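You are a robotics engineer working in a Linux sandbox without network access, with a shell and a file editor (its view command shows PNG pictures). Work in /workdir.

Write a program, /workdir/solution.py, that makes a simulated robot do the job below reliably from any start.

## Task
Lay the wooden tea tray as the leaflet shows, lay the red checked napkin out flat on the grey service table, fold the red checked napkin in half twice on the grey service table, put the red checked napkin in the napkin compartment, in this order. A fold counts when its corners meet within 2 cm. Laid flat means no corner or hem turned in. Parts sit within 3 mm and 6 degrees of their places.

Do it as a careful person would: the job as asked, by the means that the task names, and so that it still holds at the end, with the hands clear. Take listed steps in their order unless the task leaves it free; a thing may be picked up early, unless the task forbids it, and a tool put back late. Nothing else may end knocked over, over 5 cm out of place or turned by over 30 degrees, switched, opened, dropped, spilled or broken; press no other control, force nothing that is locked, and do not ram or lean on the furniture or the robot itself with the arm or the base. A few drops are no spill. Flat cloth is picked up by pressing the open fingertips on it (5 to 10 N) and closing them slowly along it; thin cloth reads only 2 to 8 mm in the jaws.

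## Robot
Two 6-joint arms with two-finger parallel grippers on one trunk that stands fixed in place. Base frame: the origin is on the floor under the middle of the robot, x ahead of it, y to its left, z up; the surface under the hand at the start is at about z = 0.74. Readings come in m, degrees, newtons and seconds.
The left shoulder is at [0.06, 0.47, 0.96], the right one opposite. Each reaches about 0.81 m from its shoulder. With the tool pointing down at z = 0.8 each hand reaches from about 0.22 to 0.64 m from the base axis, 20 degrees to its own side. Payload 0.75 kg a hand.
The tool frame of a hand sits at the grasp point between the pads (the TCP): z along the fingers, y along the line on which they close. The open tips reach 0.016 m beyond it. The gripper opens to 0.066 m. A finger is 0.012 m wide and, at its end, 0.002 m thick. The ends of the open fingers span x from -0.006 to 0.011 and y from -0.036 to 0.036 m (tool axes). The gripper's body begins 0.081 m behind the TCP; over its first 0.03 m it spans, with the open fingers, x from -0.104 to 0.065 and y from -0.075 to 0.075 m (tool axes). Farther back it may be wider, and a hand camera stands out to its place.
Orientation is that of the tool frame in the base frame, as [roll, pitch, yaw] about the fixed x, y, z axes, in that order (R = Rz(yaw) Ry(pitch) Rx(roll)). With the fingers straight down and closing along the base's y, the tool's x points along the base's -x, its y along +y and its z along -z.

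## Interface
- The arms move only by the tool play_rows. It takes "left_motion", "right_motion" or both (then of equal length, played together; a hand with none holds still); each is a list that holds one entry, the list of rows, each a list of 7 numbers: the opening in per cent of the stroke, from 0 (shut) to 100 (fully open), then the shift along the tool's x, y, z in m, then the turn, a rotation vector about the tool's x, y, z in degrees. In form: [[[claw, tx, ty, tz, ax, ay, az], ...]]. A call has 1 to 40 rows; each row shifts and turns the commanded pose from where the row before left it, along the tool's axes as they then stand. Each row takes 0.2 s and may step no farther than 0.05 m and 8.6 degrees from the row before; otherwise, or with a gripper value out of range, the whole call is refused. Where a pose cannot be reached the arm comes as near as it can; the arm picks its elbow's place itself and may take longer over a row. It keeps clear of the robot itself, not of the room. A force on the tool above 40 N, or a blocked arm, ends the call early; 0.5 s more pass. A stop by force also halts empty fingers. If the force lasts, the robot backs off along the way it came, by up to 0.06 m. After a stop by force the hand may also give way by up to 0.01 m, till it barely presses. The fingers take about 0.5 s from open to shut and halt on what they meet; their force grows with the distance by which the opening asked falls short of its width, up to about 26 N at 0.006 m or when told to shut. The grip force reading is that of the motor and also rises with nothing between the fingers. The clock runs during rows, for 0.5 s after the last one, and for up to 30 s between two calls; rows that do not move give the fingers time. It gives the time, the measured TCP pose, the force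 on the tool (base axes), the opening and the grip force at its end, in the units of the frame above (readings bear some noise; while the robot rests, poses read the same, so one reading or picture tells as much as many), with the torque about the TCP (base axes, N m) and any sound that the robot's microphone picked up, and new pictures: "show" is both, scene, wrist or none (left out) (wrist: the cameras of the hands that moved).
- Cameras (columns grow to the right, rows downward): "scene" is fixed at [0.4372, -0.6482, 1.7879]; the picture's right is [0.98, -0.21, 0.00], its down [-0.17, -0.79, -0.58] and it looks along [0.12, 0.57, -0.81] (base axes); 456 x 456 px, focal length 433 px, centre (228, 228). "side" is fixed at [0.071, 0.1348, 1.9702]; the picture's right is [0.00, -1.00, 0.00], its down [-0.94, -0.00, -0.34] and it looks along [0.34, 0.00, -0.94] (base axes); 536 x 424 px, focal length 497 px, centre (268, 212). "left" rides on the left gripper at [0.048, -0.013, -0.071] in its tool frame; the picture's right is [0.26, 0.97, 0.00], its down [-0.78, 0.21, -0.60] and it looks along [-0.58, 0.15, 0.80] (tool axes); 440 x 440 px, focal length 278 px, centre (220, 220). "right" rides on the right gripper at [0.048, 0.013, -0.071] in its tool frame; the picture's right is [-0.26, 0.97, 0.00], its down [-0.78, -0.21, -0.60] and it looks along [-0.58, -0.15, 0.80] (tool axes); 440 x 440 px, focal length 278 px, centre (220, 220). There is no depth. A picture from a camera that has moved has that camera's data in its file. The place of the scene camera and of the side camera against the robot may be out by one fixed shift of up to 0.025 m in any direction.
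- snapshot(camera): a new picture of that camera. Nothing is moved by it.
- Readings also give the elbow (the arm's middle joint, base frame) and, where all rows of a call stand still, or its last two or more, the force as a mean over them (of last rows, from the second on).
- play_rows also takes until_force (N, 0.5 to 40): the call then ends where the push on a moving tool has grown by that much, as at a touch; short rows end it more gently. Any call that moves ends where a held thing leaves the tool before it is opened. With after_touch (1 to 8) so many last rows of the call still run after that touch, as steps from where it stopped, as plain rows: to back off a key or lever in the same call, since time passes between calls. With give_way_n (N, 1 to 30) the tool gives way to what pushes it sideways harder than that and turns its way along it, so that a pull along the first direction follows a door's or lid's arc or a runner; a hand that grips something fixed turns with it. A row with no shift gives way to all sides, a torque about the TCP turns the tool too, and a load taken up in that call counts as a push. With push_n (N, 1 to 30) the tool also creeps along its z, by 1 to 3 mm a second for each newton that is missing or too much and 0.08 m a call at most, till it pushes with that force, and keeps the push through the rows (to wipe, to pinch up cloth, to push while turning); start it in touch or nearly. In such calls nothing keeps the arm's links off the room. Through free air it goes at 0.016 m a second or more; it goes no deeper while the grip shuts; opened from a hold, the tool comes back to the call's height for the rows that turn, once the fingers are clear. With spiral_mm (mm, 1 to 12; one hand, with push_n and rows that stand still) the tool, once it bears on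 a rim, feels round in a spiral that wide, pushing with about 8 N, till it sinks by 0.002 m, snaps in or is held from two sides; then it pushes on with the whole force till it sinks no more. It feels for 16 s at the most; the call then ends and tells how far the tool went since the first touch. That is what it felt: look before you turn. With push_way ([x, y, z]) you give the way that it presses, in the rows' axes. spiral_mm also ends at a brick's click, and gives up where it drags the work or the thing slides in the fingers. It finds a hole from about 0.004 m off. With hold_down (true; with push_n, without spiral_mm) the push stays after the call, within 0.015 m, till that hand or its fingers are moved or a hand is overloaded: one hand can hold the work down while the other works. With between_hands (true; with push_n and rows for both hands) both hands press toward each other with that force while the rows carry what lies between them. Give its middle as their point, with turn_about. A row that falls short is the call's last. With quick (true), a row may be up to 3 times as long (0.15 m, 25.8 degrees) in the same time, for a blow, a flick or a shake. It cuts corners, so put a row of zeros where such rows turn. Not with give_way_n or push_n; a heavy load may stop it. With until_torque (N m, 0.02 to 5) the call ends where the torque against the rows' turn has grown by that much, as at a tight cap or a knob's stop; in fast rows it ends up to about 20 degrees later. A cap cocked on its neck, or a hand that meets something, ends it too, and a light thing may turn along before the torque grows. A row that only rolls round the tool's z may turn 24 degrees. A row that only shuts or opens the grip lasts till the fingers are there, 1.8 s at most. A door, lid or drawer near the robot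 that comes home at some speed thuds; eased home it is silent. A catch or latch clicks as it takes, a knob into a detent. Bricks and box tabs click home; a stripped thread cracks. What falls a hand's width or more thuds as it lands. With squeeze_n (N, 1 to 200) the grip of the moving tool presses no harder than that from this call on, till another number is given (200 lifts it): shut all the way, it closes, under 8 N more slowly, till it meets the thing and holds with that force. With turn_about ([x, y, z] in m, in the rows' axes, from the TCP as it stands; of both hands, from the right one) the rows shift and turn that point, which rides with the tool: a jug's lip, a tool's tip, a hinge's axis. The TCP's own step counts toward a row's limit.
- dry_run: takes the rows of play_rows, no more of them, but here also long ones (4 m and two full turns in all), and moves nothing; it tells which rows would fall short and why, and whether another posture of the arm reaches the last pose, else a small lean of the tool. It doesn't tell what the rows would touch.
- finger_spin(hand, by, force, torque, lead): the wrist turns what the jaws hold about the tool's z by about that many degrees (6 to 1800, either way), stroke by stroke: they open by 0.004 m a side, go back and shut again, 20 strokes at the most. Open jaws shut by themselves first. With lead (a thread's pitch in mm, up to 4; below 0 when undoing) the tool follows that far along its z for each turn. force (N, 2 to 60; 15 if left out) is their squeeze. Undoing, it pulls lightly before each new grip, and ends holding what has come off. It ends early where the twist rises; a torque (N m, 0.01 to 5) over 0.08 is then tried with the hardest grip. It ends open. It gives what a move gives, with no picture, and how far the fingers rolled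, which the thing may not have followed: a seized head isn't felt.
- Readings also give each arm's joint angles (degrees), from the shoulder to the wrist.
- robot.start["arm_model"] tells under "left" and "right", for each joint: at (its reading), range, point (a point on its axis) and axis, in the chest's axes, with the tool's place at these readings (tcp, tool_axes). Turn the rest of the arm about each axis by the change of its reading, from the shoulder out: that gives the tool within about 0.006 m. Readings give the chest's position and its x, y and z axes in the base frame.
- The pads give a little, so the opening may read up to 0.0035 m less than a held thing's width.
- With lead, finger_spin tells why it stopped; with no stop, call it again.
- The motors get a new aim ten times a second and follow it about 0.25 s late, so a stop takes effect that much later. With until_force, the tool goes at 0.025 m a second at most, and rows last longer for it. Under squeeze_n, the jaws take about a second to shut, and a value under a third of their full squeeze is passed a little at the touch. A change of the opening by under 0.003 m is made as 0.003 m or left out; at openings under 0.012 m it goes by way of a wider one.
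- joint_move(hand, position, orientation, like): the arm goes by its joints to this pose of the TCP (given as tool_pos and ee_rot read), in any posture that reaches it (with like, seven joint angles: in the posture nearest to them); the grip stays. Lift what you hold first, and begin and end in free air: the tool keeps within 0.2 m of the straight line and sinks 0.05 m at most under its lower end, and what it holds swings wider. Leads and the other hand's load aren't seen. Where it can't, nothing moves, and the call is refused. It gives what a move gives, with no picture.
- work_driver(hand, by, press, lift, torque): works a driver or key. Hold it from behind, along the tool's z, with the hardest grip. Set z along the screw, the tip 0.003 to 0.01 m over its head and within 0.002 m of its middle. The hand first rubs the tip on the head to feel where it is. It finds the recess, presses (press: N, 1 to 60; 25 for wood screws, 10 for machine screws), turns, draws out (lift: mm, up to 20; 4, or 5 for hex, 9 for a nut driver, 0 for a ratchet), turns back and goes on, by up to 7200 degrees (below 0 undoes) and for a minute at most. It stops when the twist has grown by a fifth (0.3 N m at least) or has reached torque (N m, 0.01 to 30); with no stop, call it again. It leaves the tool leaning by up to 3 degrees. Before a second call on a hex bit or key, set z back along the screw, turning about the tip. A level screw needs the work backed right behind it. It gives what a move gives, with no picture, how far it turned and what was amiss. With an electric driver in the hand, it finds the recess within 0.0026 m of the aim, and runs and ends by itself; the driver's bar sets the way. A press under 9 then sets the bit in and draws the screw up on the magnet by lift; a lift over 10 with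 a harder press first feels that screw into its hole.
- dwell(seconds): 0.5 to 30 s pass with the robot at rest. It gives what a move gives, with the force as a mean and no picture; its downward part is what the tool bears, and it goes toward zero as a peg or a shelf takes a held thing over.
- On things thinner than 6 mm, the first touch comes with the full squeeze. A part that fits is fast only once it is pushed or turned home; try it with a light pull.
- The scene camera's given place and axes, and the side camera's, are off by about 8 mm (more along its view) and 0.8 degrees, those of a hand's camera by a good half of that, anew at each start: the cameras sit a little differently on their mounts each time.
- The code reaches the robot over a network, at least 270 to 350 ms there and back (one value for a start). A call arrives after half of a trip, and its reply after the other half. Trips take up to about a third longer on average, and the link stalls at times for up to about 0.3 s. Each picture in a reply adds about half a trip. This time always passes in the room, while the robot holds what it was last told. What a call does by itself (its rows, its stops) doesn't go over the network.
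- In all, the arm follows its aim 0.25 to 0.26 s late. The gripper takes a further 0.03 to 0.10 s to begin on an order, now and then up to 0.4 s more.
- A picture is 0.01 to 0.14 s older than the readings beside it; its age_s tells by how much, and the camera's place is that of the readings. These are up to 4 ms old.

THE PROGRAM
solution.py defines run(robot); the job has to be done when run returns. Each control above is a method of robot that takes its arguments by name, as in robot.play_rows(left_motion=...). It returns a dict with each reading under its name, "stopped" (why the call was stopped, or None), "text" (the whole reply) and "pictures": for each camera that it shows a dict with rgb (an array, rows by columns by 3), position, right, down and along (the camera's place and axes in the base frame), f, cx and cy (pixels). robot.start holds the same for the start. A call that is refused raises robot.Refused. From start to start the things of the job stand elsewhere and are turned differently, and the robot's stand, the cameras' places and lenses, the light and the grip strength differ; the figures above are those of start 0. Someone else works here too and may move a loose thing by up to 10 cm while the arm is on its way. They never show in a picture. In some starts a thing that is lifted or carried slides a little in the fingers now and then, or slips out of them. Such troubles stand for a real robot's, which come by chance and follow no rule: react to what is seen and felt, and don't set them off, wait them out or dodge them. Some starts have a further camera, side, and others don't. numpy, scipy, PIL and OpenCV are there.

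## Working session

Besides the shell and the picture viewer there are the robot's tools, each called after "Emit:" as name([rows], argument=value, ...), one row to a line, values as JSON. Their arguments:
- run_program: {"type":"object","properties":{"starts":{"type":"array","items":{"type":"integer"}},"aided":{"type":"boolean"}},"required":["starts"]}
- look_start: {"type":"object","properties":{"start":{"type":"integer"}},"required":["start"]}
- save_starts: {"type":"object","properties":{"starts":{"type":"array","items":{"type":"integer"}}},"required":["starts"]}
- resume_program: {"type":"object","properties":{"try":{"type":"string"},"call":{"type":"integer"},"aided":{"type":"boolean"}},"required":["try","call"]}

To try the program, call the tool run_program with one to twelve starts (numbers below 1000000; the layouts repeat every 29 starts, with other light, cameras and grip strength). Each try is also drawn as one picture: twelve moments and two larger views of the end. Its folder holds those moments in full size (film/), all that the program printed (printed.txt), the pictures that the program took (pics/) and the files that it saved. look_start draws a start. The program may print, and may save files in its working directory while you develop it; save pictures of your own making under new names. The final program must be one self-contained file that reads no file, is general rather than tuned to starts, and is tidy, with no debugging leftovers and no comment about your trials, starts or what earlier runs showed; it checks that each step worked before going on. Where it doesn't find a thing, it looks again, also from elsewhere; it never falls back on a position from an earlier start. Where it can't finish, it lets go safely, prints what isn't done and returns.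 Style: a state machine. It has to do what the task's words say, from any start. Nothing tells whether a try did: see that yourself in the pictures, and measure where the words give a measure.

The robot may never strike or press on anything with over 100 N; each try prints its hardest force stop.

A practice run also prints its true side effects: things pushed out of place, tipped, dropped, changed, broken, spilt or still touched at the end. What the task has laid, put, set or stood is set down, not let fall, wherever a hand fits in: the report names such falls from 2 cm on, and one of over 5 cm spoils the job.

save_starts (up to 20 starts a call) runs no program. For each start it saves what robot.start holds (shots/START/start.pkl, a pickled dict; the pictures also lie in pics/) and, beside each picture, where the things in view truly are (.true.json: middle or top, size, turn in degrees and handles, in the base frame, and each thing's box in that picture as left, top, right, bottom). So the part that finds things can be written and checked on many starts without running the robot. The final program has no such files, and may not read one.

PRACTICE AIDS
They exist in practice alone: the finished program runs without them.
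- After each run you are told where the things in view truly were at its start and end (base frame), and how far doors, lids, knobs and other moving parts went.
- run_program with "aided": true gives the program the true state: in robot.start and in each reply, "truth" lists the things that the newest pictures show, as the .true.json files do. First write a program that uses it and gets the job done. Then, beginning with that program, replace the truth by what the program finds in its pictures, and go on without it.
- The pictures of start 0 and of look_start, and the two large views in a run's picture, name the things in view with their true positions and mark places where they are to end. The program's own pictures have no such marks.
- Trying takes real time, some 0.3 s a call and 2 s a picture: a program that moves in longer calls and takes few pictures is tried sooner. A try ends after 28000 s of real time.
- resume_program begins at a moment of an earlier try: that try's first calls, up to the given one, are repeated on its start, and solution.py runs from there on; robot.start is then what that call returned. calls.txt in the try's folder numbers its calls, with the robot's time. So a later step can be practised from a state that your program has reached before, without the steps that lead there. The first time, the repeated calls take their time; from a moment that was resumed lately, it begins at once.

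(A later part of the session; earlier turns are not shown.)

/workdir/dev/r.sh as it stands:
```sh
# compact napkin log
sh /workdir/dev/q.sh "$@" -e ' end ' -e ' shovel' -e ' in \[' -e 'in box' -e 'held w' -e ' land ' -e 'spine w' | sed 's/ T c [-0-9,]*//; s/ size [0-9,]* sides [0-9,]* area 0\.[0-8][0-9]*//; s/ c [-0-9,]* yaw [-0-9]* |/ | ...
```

```bash
cd /workdir/dev; for d in 040_start227 040_start231 038_start214 036_start134 040_start229 040_start221; do echo == $d; grep -E "saw|drag|^[a-z_]+:" /workdir/runs/$d/out.txt | awk '/top 1[0-9] open 0.5|open 0.2/{exit} {print}' | sed 's/size [0-9,]* //' | cut -c1-140; done
```

```text
== 040_start227
  saw6 c 426,54 yaw -19 sides 331,324,323,325 area 0.989 hid 0.00 | T c 435,51 top 15 open 1.0 sides 320,320,323,323
   drag left -91,135 0 by -100,-53
   drag right -111,-135 0 by -26,-69
  saw8 c 377,18 yaw -3 sides 314,315,321,324 area 0.971 hid 0.00 | T c 378,19 top 9 open 1.0 sides 311,317,321,324
  saw8 c 378,17 yaw -3 sides 312,315,321,323 area 0.968 hid 0.00 | T c 377,19 top 9 open 1.0 sides 310,317,321,322
   drag left -131,135 -20 by -16,22
   drag right -111,-135 0 by -3,14
  saw8 c 363,34 yaw -3 sides 321,312,321,323 area 0.966 hid 0.00 | T c 365,36 top 7 open 1.0 sides 316,313,321,322
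   drag left 131,135 0 by 6,20
   drag right 131,-135 10 by 13,19
  saw8 c 372,43 yaw 0 sides 322,313,320,324 area 0.974 hid 0.00 | T c 373,46 top 6 open 1.0 sides 318,313,320,324
== 040_start231
  saw10 c 478,5 yaw 12 sides 325,320,320,323 area 0.994 hid 0.02 | T c 478,5 top 6 open 1.0 sides 323,323,323,323
  saw10 c 479,4 yaw 12 sides 326,320,321,324 area 0.992 hid 0.03 | T c 478,5 top 6 open 1.0 sides 323,323,323,323
   drag left 131,135 20 by 29,19
   drag right -111,-135 -20 by -40,59
  saw6 c 472,42 yaw 3 sides 316,306,312,324 area 0.900 hid 0.00 | T c 472,37 top 5 open 0.94 sides 313,304,309,321
   drag left -131,135 0 by 0,32
   drag right 131,-135 30 by 7,2
  saw8 c 471,46 yaw 0 sides 321,320,322,321 area 0.952 hid 0.00 | T c 471,47 top 5 open 0.99 sides 317,318,319,318
   drag left -131,135 0 by 0,4
   drag right 131,-135 30 by 3,-2
  saw6 c 472,46 yaw 0 sides 321,321,322,323 area 0.954 hid 0.00 | T c 472,47 top 5 open 1.0 sides 318,319,319,319
   drag left -131,135 0 by -2,4
   drag right 131,-135 30 by 3,-1
  saw6 c 475,46 yaw 0 sides 320,321,322,323 area 0.956 hid 0.01 | T c 474,46 top 4 open 1.0 sides 317,320,319,320
fold_once: a pinch hasn't taken the napkin as it should
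  saw6 c 471,46 yaw 2 sides 314,321,304,324 area 0.932 hid 0.00 | T c 469,47 top 15 open 0.98 sides 311,320,302,323
  saw6 c 471,46 yaw 2 sides 314,321,303,324 area 0.930 hid 0.00 | T c 469,47 top 15 open 0.98 sides 311,320,302,323
   drag left 131,135 20 by 14,-2
   drag right 131,-135 30 by 14,-2
  saw6 c 477,45 yaw 1 sides 321,323,315,323 area 0.959 hid 0.01 | T c 475,45 top 9 open 1.0 sides 318,321,313,320
   drag left -131,135 0 by 0,7
   drag right -131,-135 0 by -9,5
  saw8 c 476,48 yaw 0 sides 320,319,319,322 area 0.961 hid 0.00 | T c 475,47 top 4 open 1.0 sides 317,319,317,320
== 038_start214
  saw6 c 419,73 yaw -21 sides 328,324,324,325 area 0.995 hid 0.00 | T c 421,75 top 2 open 1.0 sides 324,323,324,323
   drag left -111,135 0 by -106,-117
   drag right -111,-135 0 by -13,-133
  saw10 c 368,-17 yaw -2 sides 316,314,321,318 area 0.950 hid 0.00 | T c 367,-16 top 6 open 1.0 sides 312,311,321,324
   drag left 131,135 0 by 3,14
   drag right -111,-135 -10 by 4,-8
  saw10 c 372,-14 yaw 0 sides 317,316,323,323 area 0.965 hid 0.00 | T c 371,-11 top 4 open 1.0 sides 314,314,322,324
== 036_start134
  saw8 c 395,62 yaw -27 sides 329,316,287,295 area 0.962 hid 0.00 | T c 394,62 top 31 open 1.0 sides 322,318,308,309
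   drag left 111,135 10 by -20,57
   drag right 131,-111 20 by 77,15
  saw6 c 428,74 yaw -4 sides 310,320,325,314 area 0.955 hid 0.00 | T c 423,73 top 15 open 1.0 sides 307,322,323,315
   drag left 131,135 0 by 2,2
   drag right -131,-135 0 by 3,-39
  saw6 c 418,50 yaw 0 sides 321,318,323,317 area 0.943 hid 0.00 | T c 415,52 top 4 open 0.98 sides 318,318,319,315
   drag left 131,135 0 by 9,6
   drag right -131,-135 0 by 3,-2
  saw6 c 419,51 yaw 0 sides 323,317,318,317 area 0.943 hid 0.00 | T c 416,52 top 4 open 0.99 sides 320,318,316,317
   drag left 131,135 0 by 7,5
   drag right -131,-135 0 by -1,-2
  saw6 c 420,52 yaw 0 sides 323,315,320,318 area 0.945 hid 0.00 | T c 418,54 top 4 open 1.0 sides 321,317,316,319
== 040_start229
  saw6 c 465,55 yaw -25 sides 317,298,322,325 area 0.977 hid 0.01 | T c 466,53 top 38 open 1.0 sides 316,313,321,324
find_parts: the lid is not in sight
find_parts: the lid is not in sight
find_parts: the lid is not in sight
  saw10 c 466,53 yaw -24 sides 319,292,324,323 area 0.974 hid 0.03 | T c 466,53 top 38 open 1.0 sides 316,313,321,324
   drag left -131,135 0 by -54,-24
   drag right -131,-135 0 by 45,-77
  saw6 c 452,26 yaw -7 sides 325,305,308,325 area 0.939 hid 0.00 | T c 454,27 top 14 open 0.98 sides 322,306,305,324
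   drag left 131,135 20 by 5,38
   drag right -131,-135 0 by 19,-12
  saw6 c 479,50 yaw 3 sides 324,313,325,324 area 0.977 hid 0.00 | T c 480,50 top 5 open 1.0 sides 321,313,322,323
   drag left -131,135 0 by 0,5
   drag right -131,-135 0 by -13,-7
  saw6 c 474,45 yaw 1 sides 325,320,326,325 area 0.985 hid 0.00 | T c 474,44 top 3 open 1.0 sides 322,319,322,323
== 040_start221
  saw10 c 392,64 yaw -27 sides 330,319,293,299 area 0.971 hid 0.01 | T c 394,62 top 31 open 1.0 sides 322,318,308,309
hand_over: the infuser is not in the hand (stopped in row 4 (left hand): the held thing left the tool; the commanded pose is now the measure
  saw10 c 394,62 yaw -27 sides 327,322,292,296 area 0.965 hid 0.01 | T c 394,62 top 31 open 1.0 sides 322,318,308,309
   drag left 131,135 20 by -21,66
   drag right 131,-111 20 by 79,14
  saw6 c 426,73 yaw -5 sides 309,324,325,319 area 0.956 hid 0.00 | T c 425,74 top 15 open 1.0 sides 307,323,323,317
   drag left 131,135 0 by -2,-6
   drag right -131,-135 0 by 3,-32
  saw6 c 420,56 yaw -1 sides 326,323,322,319 area 0.973 hid 0.00 | T c 421,58 top 3 open 1.0 sides 324,321,320,318
```

```bash
cd /workdir/dev; ls; wc -l src/*; cat src/l_folder.py
```

```text
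__pycache__
ba.pkl
ba2.py
ba_data.py
build.py
calls.py
common.py
dv.py
e1.py
e2.py
e3.py
ed.py
err2.py
err_model.py
f1.py
f2search.py
fingers_ba.py
fric.py
g.npy
harness.py
hover.py
jit.pkl
jit.py
kin0.py
lib.py
mk.py
mock.py
mock2.py
mock3.py
n1.py
o.sh
old
oldlib.py
p.sh
partdata.py
phases.py
probe_base.py
q.sh
r.sh
resid.py
score.py
show.py
shw.py
slack.py
slides.py
src
t44.py
t_abs.py
t_all.py
t_bias.py
t_cloth.py
t_end.py
t_f1.py
t_f1r.py
t_f1v.py
t_f2.py
t_far.py
t_flat.py
t_flat2.py
t_gain.py
t_hang.py
t_held.py
t_heldpot.py
t_hem.py
t_inf.py
t_lev.py
t_lid.py
t_mesh.py
t_near.py
t_np.py
t_p2.py
t_part2.py
t_pot.py
t_reg.py
t_reg2.py
t_shut.py
t_shut2.py
t_shut3.py
t_shut4.py
t_spot.py
t_st.py
t_stage.py
t_stripe.py
t_sur.py
t_top_data.py
t_top_show.py
t_u2.py
t_under.py
t_v.py
t_w.py
t_wr.py
t_yaw.py
tab.py
tang.py
top.pkl
trace.py
tray_ba.py
x42.py
x43.py
x44.py
xf.py
xg.py
xn.py
xo.py
xp.py
xq.py
xr.py
xs.py
xt.py
xu.py
xv.py
xw.py
xx.py
zoom.py
   100 src/a_base.py
   145 src/b_edges.py
    46 src/c_fingers.py
   201 src/d_arms.py
   113 src/e_tray.py
   130 src/f_napkin.py
    16 src/g_folding.py
   137 src/h_parts.py
   134 src/i_handling.py
   263 src/j_tea.py
   172 src/k_cloth.py
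   298 src/l_folder.py
   243 src/y_job.py
  1998 total


# ---------------------------------------------------------------- the napkin

AHEAD, LEFTWARD = np.eye(3)[:2]
CORNER_SIGNS = np.array([[1, 1, 0], [-1, 1, 0], [-1, -1, 0], [1, -1, 0]])
FIRST_LAY = ((0.26, 0.165), (0.21, 0.145), (0.16, 0.128), (0.1, 0.09), (0.04, 0.037), (0.0, 0.012))
SECOND_LAY = ((0.232, 0.156), (0.19, 0.146), (0.15, 0.132), (0.11, 0.105), (0.07, 0.07), (0.035, 0.038), (0.0, 0.012))
SECOND_LAY_TILT = {"left": 0.015, "right": -0.01}    # so that the loose corners land before the crease does
SECOND_LAY_ROLL = {"left": -5, "right": -25}
SHOVEL_TILT = 30
WHEEL_BACK = 20     # turning too far and back again undoes the lag of the lowest layer


class Folder:
    """Lays the napkin out, folds it and stows it.

    Each fold is made by pinching the napkin at both ends of its middle line, lifting it till both halves hang
    side by side, and drawing it down onto the table. The middle line runs along one edge of a pale stripe.
    """

    def __init__(self, rig, room):
        self.rig, self.room = rig, room
        self.near = self.spot

    @property
    def spot(self):
        """Where the napkin is laid out: beside the tray, and short of any tea things that still stand beyond."""
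        wall = self.room.tray.p[1] + TRAY_HALF[1]
        halfway = [(wall + pose.p[1] - 0.035) / 2 for pose in self.room.parts.values() if pose.p[1] > wall + 0.3]
        return np.array([self.room.tray.p[0] - 0.02, max(min([max(wall + 0.19, 0.05)] + halfway), wall + 0.175), TABLE_Z])

    def through(self, *stations, **options):
        """Takes the hands through stations, each a pose by hand."""
        stopped = self.rig.follow({hand: [station[hand] for station in stations] for hand in stations[0]}, **options)
        print('  ! gap',round(1000*min(map(gap_between,stations)))) if len(stations[0])>1 and min(map(gap_between,stations))<.011 else 0  # DEV
        if stopped:
            raise Trouble(f"the hands were stopped: {stopped}")

    def survey(self):
        """Looks at the napkin with both hands' cameras, from more places till all of its rim has been seen."""
        views, cloth = [], None
        for aside in ((0, 0), (0.07, 0), (-0.07, 0.02), (0.05, -0.06), (0, 0.15)):
            over = np.clip(self.near + [*aside, 0], [0.33, -0.05, 0], [0.5, 0.25, 1])
            if min(self.rig[hand].pose.p[2] for hand in HANDS) < TRAVEL_HEIGHT - 0.01:
                self.through({hand: self.rig[hand].pose.raised(max(TRAVEL_HEIGHT - self.rig[hand].pose.p[2], 0))
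                              for hand in HANDS})
            self.through(Span(over, 90, 0.36, (0, 0)).poses(0.25), opening=FULL_OPENING, step=0.04, rest=1, show=True)
            views += self.rig.views.values()
            with suppress(Trouble):
                cloth = Cloth(views, self.near)
                self.near = cloth.centre
                if cloth.hidden.mean() < 0.01:
                    break
        if cloth is None:
            raise Trouble("the napkin is not in sight")
        DEV.seen(self,cloth,len(views))  # DEV
        return cloth

    def inspect(self, hand, point, z=TABLE_Z):
        """Looks at the folded napkin with one hand's camera, the other hand out of the way."""
        self.rig.park(OTHER[hand])
        views, cloth = [], None
        for roll in (0, 60, -60):
            self.rig.travel(hand, best_viewpoint(self.rig[hand], self.room, at_height(point, z), 0.25, roll),
                            opening=FULL_OPENING, rest=1, show=True)
            views.append(self.rig.views[hand])
            with suppress(Trouble):
                cloth = Cloth(views, point, 0.2, z + 0.004)
                point = cloth.centre
                if cloth.hidden.mean() < 0.01:
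                    break
        if cloth is None:
            raise Trouble("the napkin is not in sight")
        self.near = cloth.centre
        DEV.seen(self,cloth,len(views))  # DEV
        return cloth

    def lies_flat(self, cloth):
        """Whether the napkin lies open and smooth on its spot."""
        pose = cloth.pose
        return (cloth.area > 0.96 * NAPKIN_SIDE ** 2 and cloth.sides.min() > NAPKIN_SIDE - 0.009
                and norm(pose.p - self.spot) < 0.02 and abs(bearing(pose.R[:, 0])) < 5)

    def towing(self, hand, cloth):
        """The way along which a finger of this hand takes a corner on its side to where it belongs.

        Cloth follows a pull and buckles under a push, so it is the corner that has to go more outwards.
        """
        start, goal, options = cloth.pose, Pose(self.spot), []
        for index in (0, 1) if hand == "left" else (3, 2):
            signs = CORNER_SIGNS[index]
            corner = signs * NAPKIN_SIDE / 2
            slack = start.inverse()(at_height(cloth.corners[index], TABLE_Z)) - corner
            pull = (goal(corner) - start(corner + slack)) @ start.R @ signs
            options += [(pull - 0.5 * sum(inset), corner - signs * [*inset, 0], slack, signs)
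                        for inset in product(np.arange(0.03, 0.17, 0.02), (0.026, 0.05, 0.075))]
        for (_, place, slack, signs), lean in product(sorted(options, key=lambda option: -option[0]), (0, 10, -10, 20, -20, 30)):
            points = [Pose(start.p + share * (goal.p - start.p), spin(bearing(start.R[:, 0]) * (1 - share)))
                      (place + (1 - share) * slack + 0.001 * share * signs) for share in (0, 0.33, 0.67, 1)]
            path = [standing_on(point, hand_axes(hand, point, lean)) for point in points]
            if at_ease(hand, path[0].raised(0.04), *path) and not any(self.room.rise(*hand_balls(pose, 0.016)) for pose in path):
                print('   drag',hand,mm(place[:2]),lean,'by',mm((points[-1]-points[0])[:2]))  # DEV
                return path
        raise Trouble(f"the {hand} hand can't get at the napkin")

    def square_up(self, cloth):
        """Draws the open napkin to its spot, and smooth, under a fingertip of each hand."""
        paths = {hand: self.towing(hand, cloth) for hand in HANDS}
        self.through(*[{hand: paths[hand][0].raised(height) for hand in HANDS} for height in (0.14, 0.05)],
                     opening=0.016, step=0.04)
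        pressed = press_down(self.rig, {hand: paths[hand][0] for hand in HANDS}, 3)
        sunk = {hand: self.rig[hand].pose.p[2] - paths[hand][0].p[2] - 0.004 for hand in HANDS}
        self.through(*[{hand: paths[hand][k].raised(sunk[hand]) for hand in HANDS} for k in (1, 2, 3)],
                     step=0.008, rest=1, **pressed)
        self.through(*[{hand: paths[hand][-1].raised(height) for hand in HANDS} for height in (0.02, 0.14)], step=0.02)
        self.near = self.spot

    def look_at_ends(self, span, opening, bands, side, hemless=None):
        """Hovers over both ends of a span. Gives for each the point where the middle line meets the edge,
        and the breadth of the lower layer that lies bare there; the line runs on one `side` of its stripe."""
        rig = self.rig
        self.through(span.poses(0.12), span.poses(0.055), opening=opening, rest=1, show=True)
        found, views = {}, dict(rig.views)
        for hand in HANDS:
            end, outward, pictures = span.end(hand), span.outward(hand), [views[hand]]
            for aside in (0.025, -0.025, None):
                try:
                    reach, strip = Cloth(pictures, end, 0.1, hem=0.02 * (hand != hemless)).edge(end, outward, 0.018)
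                    break
                except Trouble:
                    if aside is None:
                        raise
                    rig.go(hand, span.pose(hand, 0.08).shifted(aside * outward), rest=1, show=True)
                    pictures.append(rig.views[hand])
            if abs(reach - 0.01) > 0.035:
                raise Trouble("the napkin is not where it was")
            edge = end + reach * outward
            offset = max((stripe_beside(view, edge, -outward, bands[hand](strip)) for view in pictures),
                         key=lambda stripe: stripe[1])[0]
            found[hand] = edge + offset * np.cross(UP, -outward) + STRIPE_WIDTH / 2 * side, strip
            print('   end',hand,'reach %.1f strip %.1f offset %.1f'%(reach*1000,strip*1000,offset*1000),len(pictures))  # DEV
        return found

    def pinch(self, span, pressed, even=lambda: True):
        """Shuts the pressed hands and, if the pinches are sound, lifts them a little; gives the span that they hold."""
        rig = self.rig
        before={h:toe_of(rig[h]) for h in HANDS}  # DEV
        gather(rig, HANDS, pressed)
        print('   shut w',*[round(rig[h].opening*1e4) for h in HANDS],'drift',*['%.1f'%(1000*(toe_of(rig[h])-before[h])@heading(span.bearing+90)) for h in HANDS])  # DEV
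        if min(rig[hand].opening for hand in HANDS) < 0.0011 or not even():
            spread(rig, HANDS, pressed)
            raise Trouble("a pinch hasn't taken the napkin as it should")
        span = span.through(*(toe_of(rig[hand]) for hand in HANDS))
        self.through(span.poses(0.03), opening=0.0, step=0.01, rest=1)
        self.check_hold(HANDS)
        return span

    def check_hold(self, hands):
        if min(self.rig[hand].opening for hand in hands) < THINNEST_HOLD:
            raise Trouble("the napkin has slipped out of the fingers")

    def release(self, poses, way):
        self.rig.grip(poses, 0.022, 1)
        self.through(*[{hand: pose.shifted(ahead * way + up * UP) for hand, pose in poses.items()}
                       for ahead, up in ((0.012, 0.006), (0.03, 0.025), (0.02, 0.13))], step=0.015)

    def fold_once(self, cloth):
        """Lays the near half on the far half, with the crease on the far side."""
        rig, pose, opening = self.rig, cloth.pose, 0.045
        span, near = Span(pose.p, bearing(pose.R[:, 1]), NAPKIN_SIDE - 0.03, (0, 8)), -pose.R[:, 0]
        self.through(span.poses(0.2), opening=opening, step=0.045)
        ends = self.look_at_ends(span, opening, {"left": lambda _: (0.01, 0.018), "right": lambda _: (0.004, 0.016)},
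                                 near, hemless="right")
        span = span.through(*(ends[hand][0] - 0.012 * span.outward(hand) for hand in HANDS))
        pressed = land(rig, {hand: span.upright(hand) for hand in HANDS}, 6, near,
                       lambda hand: (toe_of(rig[hand]) - span.end(hand)) @ near, {"left": 0.0025, "right": 0.0025})
        span = self.pinch(span, pressed)
        end = replace(span, centre=np.array([max(self.spot[0] - 0.008, 0.44), 0.06, 0]), bearing=90, leans=(2, 20))
        stations = [replace(end, centre=end.centre - back * AHEAD).poses(height) for back, height in FIRST_LAY]
        self.through(replace(span, leans=(4, 18)).poses(0.17), step=0.025)
        self.through({hand: pose.raised(0.012) for hand, pose in stations[0].items()}, stations[0], step=0.025, rest=1)
        self.through(*stations[1:], step=0.02, rest=1)
        self.release(stations[-1], AHEAD)
        self.near = at_height(end.centre - 0.075 * AHEAD, TABLE_Z)

    def pinch_across(self, cloth, choosy):
        """Pinches the once folded napkin at the middle of its crease and of its open side."""
        rig, pose, opening = self.rig, cloth.pose, 0.05
        far, left = pose.R[:, 0], pose.R[:, 1]
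        span = Span(pose.p - 0.003 * far, bearing(far), 0.15, (0, 20), (True, False)).leaning()
        self.through({"left": span.pose("left", 0.16).shifted(np.array([0.02, 0.08, 0])),
                      "right": span.pose("right", 0.16).shifted(-0.06 * LEFTWARD)}, opening=opening, step=0.04)
        ends = self.look_at_ends(span, opening, {"left": lambda _: (0.012, 0.026),
                                                 "right": lambda strip: (strip + 0.011, strip + 0.02)}, left)
        (crease, _), (edge, strip) = ends.values()
        span = span.through(crease - 0.017 * far, edge + (np.clip(strip, 0.01, 0.018) - 0.0025) * far - 0.001 * left).leaning()
        rig.grip(["left"], 0.044, 1)

        def miss(hand):
            if hand == "right":
                return (toe_of(rig[hand]) - span.end(hand)) @ left
            offset = stripe_beside(rig.look(hand), toe_of(rig[hand]), -far, (0.022, 0.034))[0]
            return offset - STRIPE_WIDTH / 2 + 0.0015

        def even():
            """The left hand has drawn in as much cloth from either side."""
            view, point = rig.look("left"), toe_of(rig["left"])
            stripes = [aside - stripe_beside(view, point + aside * left, -far, (0.012, 0.024), 0.016)[0] for aside in (0.024, -0.03)]
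            print('   stripes',mm(stripes))  # DEV
            return not choosy or np.allclose(stripes, (0.0183, -0.0258), atol=0.005)

        pressed = land(rig, {hand: span.upright(hand) for hand in HANDS}, 6, left, miss, {"left": 0.0012, "right": 0.003})
        print('   balanced %.1f %.1f'%(1000*miss('left'),1000*miss('right')),'along',*['%.1f'%(1000*(toe_of(rig[h])-span.end(h))@far) for h in HANDS],span.leans)  # DEV
        return self.pinch(span, pressed, even)

    def fold_again(self, cloth, choosy):
        """Folds the halves together and lays them down with the spine towards the robot, the crease to the left."""
        span = self.pinch_across(cloth, choosy)
        end = replace(span, centre=np.array([np.clip(self.spot[0] - 0.048, 0.32, 0.335), 0.07, 0]), bearing=90,
                      length=span.length + 0.002)
        swing = level(end.centre + 0.225 * AHEAD - span.centre)
        self.through(*[replace(span, centre=span.centre + share * swing, length=span.length + 0.002 * share,
                               bearing=span.bearing + share * (90 - span.bearing)).poses(0.18)
                       for share in (0, 0.25, 0.5, 0.75)], step=0.025)
        stations = [{hand: replace(end, centre=end.centre + back * AHEAD)
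                     .pose(hand, height + SECOND_LAY_TILT[hand] * min(back / 0.11, 1), SECOND_LAY_ROLL[hand] * min(0.5 + k / 8, 1))
                     for hand in HANDS} for k, (back, height) in enumerate(SECOND_LAY)]
        self.through({hand: pose.raised(0.016) for hand, pose in stations[0].items()}, stations[0], step=0.025, rest=2)
        self.through(*stations[1:], step=0.045, rest=1)
        print('   held w',*[round(self.rig[h].opening*1e4) for h in HANDS])  # DEV
        self.release(stations[-1], -AHEAD)
        self.through({hand: stations[-1][hand].shifted(np.array([0.03, side * 0.12, 0.2]))
                      for hand, side in zip(HANDS, (1, -1))}, step=0.045)
        self.near = at_height(end.centre + 0.075 * AHEAD, TABLE_Z)

    def wheel(self, cloth, turning):
        """Turns the folded napkin on the table under two pressed fingers, and brings it in line with its compartment."""
        rig, start = self.rig, cloth.centre + 0.003 * UP
        end = at_height(self.room.tray(COMPARTMENT + [0, 0.33, 0]), start[2])
        angles = np.r_[np.linspace(0, turning + WHEEL_BACK, 7), turning + WHEEL_BACK / 2, turning]
        for forward in (-90, 180, 0, 90):
            path = [reaching("left", start + min(k / 6, 1) * (end - start), facing(forward + angle, 0))
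                    for k, angle in enumerate(angles)]
            if np.ptp([joints_of("left", pose)[5] for pose in path]) < 150 and at_ease("left", *path):
                break
        rig.park("right")
        rig.travel("left", path[0].raised(0.04), opening=0.062, rest=1)
        pressed = press_down(rig, {"left": path[0]}, 7)
        balance(rig, ["left"], pressed)
        sunk = rig["left"].pose.p[2] - path[0].p[2] - 0.004
        self.through(*[{"left": pose.raised(sunk)} for pose in path[1:]], step=0.012, rest=1, **pressed)
        rig.go("left", path[-1].raised(0.02), path[-1].raised(0.15), step=0.02)
        self.near = end

    def take_spine(self, cloth):
        """The left hand holds the napkin down while a finger of the right one pushes its spine up into the jaws."""
        rig, arm, opening = self.rig, self.rig["right"], 0.034
        inward = heading(cloth.yaw + 90)
        reaches = [cloth.edge(cloth.centre + along * heading(cloth.yaw), -inward, 0.012)[0] for along in (-0.045, 0, 0.045)]
        spine, forward = cloth.centre - reaches[1] * inward, cloth.yaw + np.degrees((reaches[0] - reaches[2]) / 0.09)
        inward, axes = heading(forward + 90), turn(SHOVEL_TILT * heading(forward)) @ facing(forward, 0)
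        finger = TIP - [0, opening / 2, 0]
        start = Pose(spine - 0.012 * inward - axes @ finger, axes)
        hold = max((standing_on(spine + 0.125 * inward + 0.004 * UP, facing(*option))
                    for option in product((90, -90), sorted(range(-24, 25, 4), key=abs))),
                   key=lambda pose: (at_ease("left", pose),
                                     min(gap_between({"left": pose, "right": start.shifted(0.03 * inward)}), 0.02)))
        print('   shovel',at_ease('right',start),'gap',round(1000*gap_between({'left':hold,'right':start.shifted(.03*inward)})),'fw %.0f'%forward,np.round(hold.R[:,2],2),np.round(hold.R[:,0],2))  # DEV
        rig.travel("right", start.raised(0.06).shifted(-0.02 * inward), opening=opening)
        rig.travel("left", hold.raised(0.04), opening=0.05, rest=1)
        rig.grip(["left"], 0.05, 1, hold_down=True, **press_down(rig, {"left": hold}, 5))
        rig.settle({"right": start.raised(0.012)}, within=0.002, tries=2)
        rig.go("right", start.raised(-0.003), step=0.005, rest=1)
        pressed = {"push_n": 2, "push_way": (-axes[2]).tolist()}
        rig.grip(["right"], opening, 2, **pressed)
        stroke = arm.pose.R.T @ inward * ((spine - arm.pose(finger)) @ inward + 0.017)
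        rig.play({"right": 6 * [[still(opening)[0], *stroke / 6, 0, 0, 0]] + [still(opening)]}, **pressed)
        print('   in',np.round(1000*(arm.pose(finger)-spine),1))  # DEV
        gather(rig, ["right"], pressed, -axes[:, 1])
        rig.go("left", hold.raised(0.02), hold.raised(0.15).shifted(0.05 * inward), step=0.02)
        point = at_height(arm.pose(TIP) - 0.008 * inward, TABLE_Z + 0.02)
        self.through({"right": reaching("right", point, facing(forward, 0))}, opening=0.0, step=0.008, rest=1)
        print('   spine w',round(arm.opening*1e4))  # DEV
        self.check_hold(["right"])

    def draw_in(self):
        """Draws the napkin by its spine over the tray's rim and lays it in the compartment."""
        tray = self.room.tray
        axes, inward = facing(bearing(tray.R[:, 0]), 0), tray.R[:, 1]
        stations = [{"right": reaching("right", tray(COMPARTMENT + [0.008, across, height - TRAY_FLOOR]), axes)}
                    for across, height in ((0.18, 0.06), (0.08, 0.06), (0.01, 0.036), (-0.058, 0.018))]
        if DEV.trace: [(DEV.say(self,f'stow{k}'),self.through(st,step=.025)) for k,st in enumerate(stations)]; DEV.say(self,'stow4'); stations=stations[-1:]  # DEV
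        self.through(*stations, step=0.025, rest=1)
        self.check_hold(["right"])
        self.rig.grip(["right"], 0.022, 2)
        self.through(*[{"right": stations[-1]["right"].shifted(up * UP - 0.018 * inward)} for up in (0.022, 0.12)], step=0.012)
        self.near = tray(COMPARTMENT)
```

```bash
cd /workdir/dev; cat src/k_cloth.py; cat src/y_job.py
```

```text
# ---------------------------------------------------------------- pressing and pinching cloth

THINNEST_HOLD = 0.0007


def platform_gap(pose):
    centres, radii = hand_balls(pose, 0.0)
    beyond = np.maximum(centres[:, [0, 2]] - [PLATFORM_FRONT, PLATFORM_TOP], 0)
    return np.min(np.linalg.norm(beyond, axis=1) - radii)


def at_ease(hand, *poses):
    """Whether the arm takes these poses well inside its reach, and clear of the robot's platform."""
    return all(within_reach(hand, pose) and np.all(joints_of(hand, pose)[[2, 4]] > (33, 22))
               and platform_gap(pose) > 0.01 for pose in poses)


def gap_between(poses):
    """How near the two hands and forearms come to each other."""
    balls = []
    for hand in HANDS:
        waist, elevation = joints_of(hand, poses[hand])[:2]
        elbow = SHOULDERS[hand] + UPPER_ARM * (spin(waist) @ turn([0, -elevation, 0]))[:, 0]
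        centres, radii = hand_balls(poses[hand], 0.024)
        balls.append((np.r_[centres, np.linspace(centres[len(HAND_BALLS) - 1], elbow, 8)], np.r_[radii, 8 * [0.035]]))
    (left, left_radii), (right, right_radii) = balls
    return np.min(np.linalg.norm(left[:, None] - right, axis=2) - left_radii[:, None] - right_radii)


def reaching(hand, point, axes):
    """The finger ends at a point, with the hand tipped from these axes no more than the arm's reach demands."""
    hinge = np.cross(unit(level(point - SHOULDERS[hand])), UP)
    poses = [Pose(point - tipped @ TIP, tipped)
             for tipped in (turn(hinge * angle) @ axes for angle in sorted(range(-60, 61, 2), key=abs))]
    return next((pose for pose in poses if within_reach(hand, pose)), poses[0])


@dataclass
class Span:
    """Both hands on one line over the table, the left one ahead along its bearing, the jaws closing across it."""
    centre: np.ndarray
    bearing: float
    length: float
    leans: tuple
    cameras_inward: tuple = (False, False)

    def outward(self, hand):
        return heading(self.bearing) * (1 if hand == "left" else -1)

    def end(self, hand, height=0.0):
        return at_height(self.centre + self.length / 2 * self.outward(hand), TABLE_Z + height)

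    def through(self, left, right):
        return replace(self, centre=(left + right) / 2, bearing=bearing(left - right), length=norm(level(left - right)))

    def upright(self, hand, height=0.0):
        """A hand's pose at its end of the line, with both fingertips equally high."""
        index, outward = HANDS.index(hand), self.outward(hand)
        lean = self.leans[index]
        return standing_on(self.end(hand, height), facing(bearing(outward), -lean) if self.cameras_inward[index]
                           else facing(bearing(-outward), lean))

    def pose(self, hand, height, roll=0.0):
        """The same, rolled about the line as nearly by the given angle as the arm allows."""
        def allowed(pose):
            joints = joints_of(hand, pose)
            return within_reach(hand, pose) and platform_gap(pose) > 0.014 and joints[4] > 24 and abs(joints[5]) < 150

        upright = self.upright(hand, height)
        rolled = [upright.turned(turn(angle * heading(self.bearing)), self.end(hand, height))
                  for angle in sorted(range(-60, 61), key=lambda angle: abs(angle - roll))]
        return next(chain(filter(allowed, rolled), (pose for pose in rolled if within_reach(hand, pose))), upright)

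    def poses(self, height):
        return {hand: self.pose(hand, height) for hand in HANDS}

    def leaning(self):
        """The same span with the least leans that keep the hands in reach and apart."""
        for leans in sorted(product(range(-20, 21, 2), range(8, 45, 2)), key=lambda pair: np.hypot(pair[0] - 4, pair[1])):
            tried = replace(self, leans=leans)
            poses = {hand: tried.upright(hand) for hand in HANDS}
            if all(at_ease(hand, pose, pose.raised(0.055)) for hand, pose in poses.items()) and gap_between(poses) > 0.014:
                return tried
        raise Trouble("the hands can't both get at the napkin")


def toe_of(arm):
    return arm.pose(toe(arm.pose.R))


def fingertip_heights(arm):
    return toe_of(arm)[2] + arm.pose.R[2, 1] * arm.opening * np.array([-0.5, 0.5])


def finger_slope(arm):
    return np.degrees(arm.pose.R[2, 1])


def press_down(rig, goals, push):
    """Sets the fingertips on the cloth; gives the options that keep them pressed on it."""
    rig.settle({hand: goal.raised(0.014) for hand, goal in goals.items()}, within=0.0015, tries=2)
    paths = {}
    for hand, goal in goals.items():
        outward = unit(level(goal.p - SHOULDERS[hand]))
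        braced = goal.turned(turn(0.8 * np.cross(UP, outward)), goal(TIP))
        paths[hand] = [goal.raised(0.006), braced.shifted(-0.003 * outward - 0.004 * UP)]
    rig.follow(paths, step=0.005, rest=1)
    pressed = {"push_n": push, "push_way": unit(sum(-goal.R[2] for goal in goals.values())).tolist()}
    rig.play({hand: 3 * [still(rig[hand].claw)] for hand in goals}, **pressed)
    return pressed


def land(rig, goals, push, across, miss, allowed):
    """Presses the hands down, and again a little aside, till each misses its line by no more than is allowed."""
    aims = dict(goals)
    for tries_left in (3, 2, 1, 0):
        pressed = press_down(rig, aims, push)
        misses = {hand: miss(hand) for hand in goals}
        print('   land',*['%.1f'%(1000*m) for m in misses.values()])  # DEV
        if not tries_left or all(abs(misses[hand]) < allowed[hand] for hand in goals):
            break
        aims = {hand: aims[hand].shifted(-0.7 * np.clip(misses[hand], -0.005, 0.005) * across) for hand in goals}
        rig.follow({hand: [rig[hand].pose.raised(0.014)] for hand in goals}, step=0.01)
    balance(rig, goals, pressed)
    return pressed


def rock(rig, angles, pressed):
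    rows = {}
    for hand, angle in angles.items():
        axes, rest = rig[hand].pose.R, still(rig[hand].claw)
        roll = axes.T @ unit(np.cross(axes[:, 1], UP)) * angle
        rows[hand] = [[rest[0], *(toe(axes) - turn(roll) @ toe(axes)), *roll], rest, rest]
    rig.play(rows, **pressed)


def balance(rig, hands, pressed):
    """Rocks the pressed hands onto one fingertip and then the other, and levels them so that both bear."""
    heights = {hand: [] for hand in hands}
    for finger, slope in enumerate((1.8, -1.8)):
        rock(rig, {hand: slope - finger_slope(rig[hand]) for hand in hands}, pressed)
        for hand in hands:
            heights[hand].append(fingertip_heights(rig[hand])[finger])
    level_at = {hand: np.clip(np.degrees(np.diff(heights[hand])[0] / rig[hand].opening), -1.3, 1.3) for hand in hands}
    for attempt in range(3):
        errors = {hand: level_at[hand] - finger_slope(rig[hand]) for hand in hands}
        if max(map(abs, errors.values())) < 0.15:
            break
        rock(rig, {hand: (error + 0.15 * np.sign(error) * (attempt == 0 or error < 0)) * (abs(error) >= 0.15)
                   for hand, error in errors.items()}, pressed)


def gather(rig, hands, pressed, pinned=np.zeros(3)):
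    """Shuts the pressed fingers slowly; the finger on the `pinned` side, if one is given, stays where it is."""
    rows = {}
    for hand in hands:
        widths, toward = np.r_[np.linspace(rig[hand].claw, 0.0125, 8), 0.004, 0.004], rig[hand].pose.R.T @ pinned
        rows[hand] = [[100 * after / FULL_OPENING * (after > 0.01), *toward * (before - after) / 2, 0, 0, 0]
                      for before, after in zip(widths, widths[1:])]
        rig[hand].direction[1] = -1
    rig.play(rows, **pressed)
    if max(rig[hand].opening for hand in hands) > 0.0055:
        rig.grip(hands, 0.0, 2, **pressed)


def spread(rig, hands, pressed):
    """Undoes a pinch: the fingers open on the cloth, drawing it flat again, and are lifted off."""
    rig.grip(hands, 0.014, 1, **pressed)
    rig.grip(hands, 0.06, 7, **pressed)
    rig.follow({hand: [rig[hand].pose.raised(height) for height in (0.02, 0.12)] for hand in hands}, step=0.015)


# ---------------------------------------------------------------- the job as a state machine

HOME = {"left": Pose(np.array([0.33, 0.40, 1.08]), turn([0, 15, 0]) @ DOWN),
        "right": Pose(np.array([0.30, -0.33, 1.05]), turn([0, 12, 0]) @ DOWN)}
TRAY_VIEWS = {"right": [(0.28, 0, 60), (0.22, 20, 20), (0.22, 0, -25), (0.28, 0, -70)],
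              "left": [(0.36, 35, -60), (0.42, 20, 0), (0.34, 35, 60), (0.30, 40, 125)]}
TRAY_SEARCH = ((0.45, -0.25), (0.45, -0.45), (0.45, -0.05))


def survey_tray(rig):
    """Finds the tray, and with it the true places of the hand cameras and the arms' joint offsets."""
    survey, mounts = Survey(rig), {hand: [] for hand in HANDS}

    def sight(hand, near, span):
        arm = rig[hand]
        mounts[hand].append(locate_camera(rig.views[hand].picture, arm.given_mount, FULL_OPENING))
        arm.mount = max(mounts[hand], key=lambda found: found[1])[0]
        view = arm.view(rig.views[hand].picture)
        fit = fit_tray(view, spot_tray(view, near, span))
        if fit.support > 0.8 and fit.seen > 0.3:
            survey.note(hand, view, fit, 0 if survey.marks else survey.new_mark(fit.pose))
            survey.calibrate()

    rig.follow({hand: [HOME[hand]] for hand in HANDS}, opening=FULL_OPENING, step=0.04, rest=1, show=True)
    sight("right", at_height(TRAY_SEARCH[0], TABLE_Z), 0.25)
    for spot in TRAY_SEARCH:
        if not survey.marks:
            rig.travel("right", viewpoint(rig["right"], at_height(spot, TABLE_Z), 0.34), rest=1, show=True)
            sight("right", at_height(spot, TABLE_Z), 0.25)
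    if not survey.marks:
        raise Trouble("the tray is not in sight")
    for hand, views in TRAY_VIEWS.items():
        for distance, lean, roll in views:
            pose = viewpoint(rig[hand], survey.marks[0]([0.05, 0, 0.01]), distance, lean, roll)
            if pose:
                rig.travel(hand, pose, rest=1, show=True)
                sight(hand, survey.marks[0].p, 0.08)
        rig.go(hand, rig[hand].pose.raised(0.04), PARKED[hand], step=0.04)
    if min(sum(seen[0] == hand for seen in survey.sightings) for hand in HANDS) < 2:
        raise Trouble("too few clear pictures of the tray")
    return survey


class Job:
    """Each state is a method that does one step, checks it, and names the state that follows."""

    def __init__(self, robot):
        self.rig = Rig(robot)
        self.waiter = self.folder = self.cloth = None
        self.corrections, self.steps_done, self.turn_due = Counter(), 0, 0.0

    @property
    def part(self):
        return next((part for part in (POT, INFUSER, FILLED_POT, LID, CUP) if part not in self.waiter.laid), None)

    def find_tray(self):
        self.waiter = Waiter(survey_tray(self.rig))
        self.folder = Folder(self.rig, self.waiter.room)
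        self.rig.robot.note(cal={h:(self.rig[h].offsets,self.rig[h].shift,self.rig[h].mount.p,self.rig[h].mount.R) for h in HANDS},tray=(self.waiter.room.tray.p,self.waiter.room.tray.R))  # DEV
        return "find_parts"

    def find_parts(self):
        self.rig.robot.tag='survey parts'  # DEV
        missing = self.waiter.search(part for part in PARTS if part not in self.waiter.laid)
        if self.cloth is None:
            return "free_parts"
        if self.part in missing:
            raise Trouble(f"the {self.part.name} is not in sight")
        return "next_part"

    def free_parts(self):
        """A napkin that lies against one of the tea things, or may be hiding one, is drawn aside first."""
        self.cloth, found = self.folder.survey(), self.waiter.room.parts
        print('  gaps',*['%.0f'%(1000*self.cloth.gap_to(pose.p)) for pose in self.waiter.room.parts.values()])  # DEV
        in_the_way = len(found) < len(PARTS) or any(self.cloth.gap_to(pose.p) < 0.024 for pose in found.values())
        return "lay_flat" if in_the_way else "next_part"

    def next_part(self):
        if self.part is None:
            return "recalibrate"
        if self.part is FILLED_POT:
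            parts = self.waiter.room.parts
            parts[FILLED_POT] = parts.pop(POT, None) or parts[FILLED_POT]
            parts.pop(INFUSER, None)
            return "check_part"
        if self.part not in self.waiter.room.parts:
            return "find_parts"
        near_right = norm(level(self.waiter.room.parts[self.part].p - SHOULDERS["right"])) < 0.64
        return "place_part" if near_right else "hand_over"

    def hand_over(self):
        self.rig.park("right")
        self.waiter.hand_over(self.part)
        return "place_part"

    def place_part(self):
        self.rig.park("left")
        self.waiter.move("right", self.part, self.waiter.place_of(self.part), precise=True)
        return "check_part"

    def check_part(self):
        part = self.part
        if part in (INFUSER, LID):
            miss = 0.0 if self.waiter.is_seated(part) else np.inf
        else:
            miss = self.waiter.miss_of(part)
        if miss < min(0.45 + 0.05 * self.corrections[part], 1.0):
            self.waiter.laid.append(part)
            return "next_part"
        self.corrections[part] += 1
        if self.corrections[part] > 12 or (part is FILLED_POT and miss == np.inf):
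            raise Trouble(f"the {part.name} won't come into its place")
        return "nudge_pot" if part is FILLED_POT or (part is POT and miss < 3.5) else "next_part"

    def nudge_pot(self):
        self.waiter.nudge_pot(self.part)
        return "check_part"

    def recalibrate(self):
        """Both cameras have now seen the same things in the middle of the table, which ties the arms together."""
        self.steps_done = 1
        survey, room = self.waiter.survey, self.waiter.room
        since = survey.marks[0].inverse() @ room.tray
        room.tray = survey.calibrate() @ since
        self.rig.robot.note(cal2={h:(self.rig[h].offsets,self.rig[h].shift,self.rig[h].mount.p,self.rig[h].mount.R) for h in HANDS},tray2=(room.tray.p,room.tray.R))  # DEV
        return "check_flat"

    def check_flat(self):
        self.cloth = self.folder.survey()
        if not self.folder.lies_flat(self.cloth) and self.corrections["flat"] < 4:
            self.corrections["flat"] += 1
            return "lay_flat"
        del self.corrections["flat"]
        if self.part:
            return "find_parts"
        if self.cloth.area < 0.9 * NAPKIN_SIDE ** 2:
            raise Trouble("the napkin doesn't lie flat")
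        self.steps_done = 2
        return "fold_once"

    def lay_flat(self):
        self.folder.square_up(self.cloth)
        return "check_flat"

    def fold_once(self):
        self.folder.fold_once(self.cloth)
        return "check_first_fold"

    def check_first_fold(self):
        self.cloth = self.folder.survey()
        if self.cloth.area > 0.85 * NAPKIN_SIDE ** 2:
            return "check_flat"
        if not self.cloth.is_folded(1):
            raise Trouble("the napkin doesn't lie folded in half")
        return "fold_again"

    def fold_again(self):
        self.corrections["second fold"] += 1
        self.folder.fold_again(self.cloth, choosy=self.corrections["second fold"] <= 1)
        return "check_second_fold"

    def check_second_fold(self):
        self.cloth = self.folder.inspect("left", self.folder.near)
        if self.cloth.is_folded(1):
            return "check_first_fold"
        if not self.cloth.is_folded(2):
            raise Trouble("the napkin doesn't lie folded twice")
        self.steps_done, self.turn_due = 3, 90 - self.cloth.yaw
        self.rig.park("left")
        self.waiter.follow_tray(self.waiter.look_at("right", self.waiter.room.tray([0.03, 0, 0.01]), 0.28))
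        return "turn_napkin"

    def turn_napkin(self):
        self.corrections["turn"] += 1
        self.folder.wheel(self.cloth, self.turn_due)
        return "check_turn"

    def check_turn(self):
        """The spine is to face the tray. The outline repeats every quarter turn, and the napkin may have lagged."""
        self.cloth = self.folder.inspect("right", self.folder.near)
        likely = self.turn_due / 3
        self.turn_due = likely + wrap(-self.cloth.yaw - likely, 90)
        return "turn_napkin" if abs(self.turn_due) > 12 and self.corrections["turn"] < 4 else "take_napkin"

    def take_napkin(self):
        self.folder.take_spine(self.cloth)
        return "stow_napkin"

    def stow_napkin(self):
        self.folder.draw_in()
        return "check_napkin"

    def check_napkin(self):
        self.cloth = self.folder.inspect("right", self.folder.near, TABLE_Z + TRAY_FLOOR)
        print('  in box',mm((self.cloth.centre-self.waiter.room.tray(COMPARTMENT))[:2]),'tray',mm((self.rig.robot.truth['wooden tea tray']['centre']-self.waiter.room.tray.p)[:2]) if 'wooden tea tray' in self.rig.robot.truth else '')  # DEV
        beyond = np.abs(self.waiter.room.tray.inverse()(self.cloth.rim) - COMPARTMENT)[:, :2] - COMPARTMENT_HALF
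        print('  beyond',mm(beyond.max(0)),'folded',self.cloth.is_folded(2))  # DEV
        if beyond.min(0)[1] > 0:
            return "check_turn"
        if beyond.max() > 0.02 or not self.cloth.is_folded(2):
            raise Trouble("the napkin doesn't lie folded in its compartment")
        self.steps_done = 4
        return "finish"

    def finish(self):
        for hand in HANDS:
            self.rig.park(hand)
        return "done"

    def let_go(self):
        """Opens both hands where they are and lifts them clear."""
        for hand in HANDS:
            arm = self.rig[hand]
            if arm.pose.p[2] < TRAVEL_HEIGHT:
                self.rig.grip([hand], min(max(arm.claw, arm.opening + 0.016), FULL_OPENING), 2)
                self.rig.go(hand, Pose(at_height(arm.pose.p, TRAVEL_HEIGHT), arm.pose.R), step=0.015)


AFTER_TROUBLE = {"find_parts": "check_part", "hand_over": "find_parts", "place_part": "find_parts",
                 "nudge_pot": "check_part", "lay_flat": "check_flat", "fold_once": "check_first_fold",
                 "fold_again": "check_first_fold", "turn_napkin": "check_turn", "take_napkin": "check_turn",
                 "stow_napkin": "check_napkin"}
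STEPS = ("lay the tea tray", "lay the napkin out flat", "fold the napkin twice", "put the napkin in its compartment")


def run(robot):
    job, state, troubles = Job(robot), "find_tray", Counter()
    state=DEV.begin(job)  # DEV
    while state != "done":
        state=DEV.enter(job,state)  # DEV
        try:
            state = getattr(job, state)()
        except (Trouble, robot.Refused) as trouble:
            print(f"{state}: {trouble}")
            job.let_go()
            troubles[state] += 1
            if troubles[state] > (2 if state.startswith("check") else 5):
                state = "done" if state == "finish" else "finish"
            else:
                state = AFTER_TROUBLE.get(state, state)
    print("Not done: " + "; ".join(STEPS[job.steps_done:]) if job.steps_done < len(STEPS) else "Done.")
```

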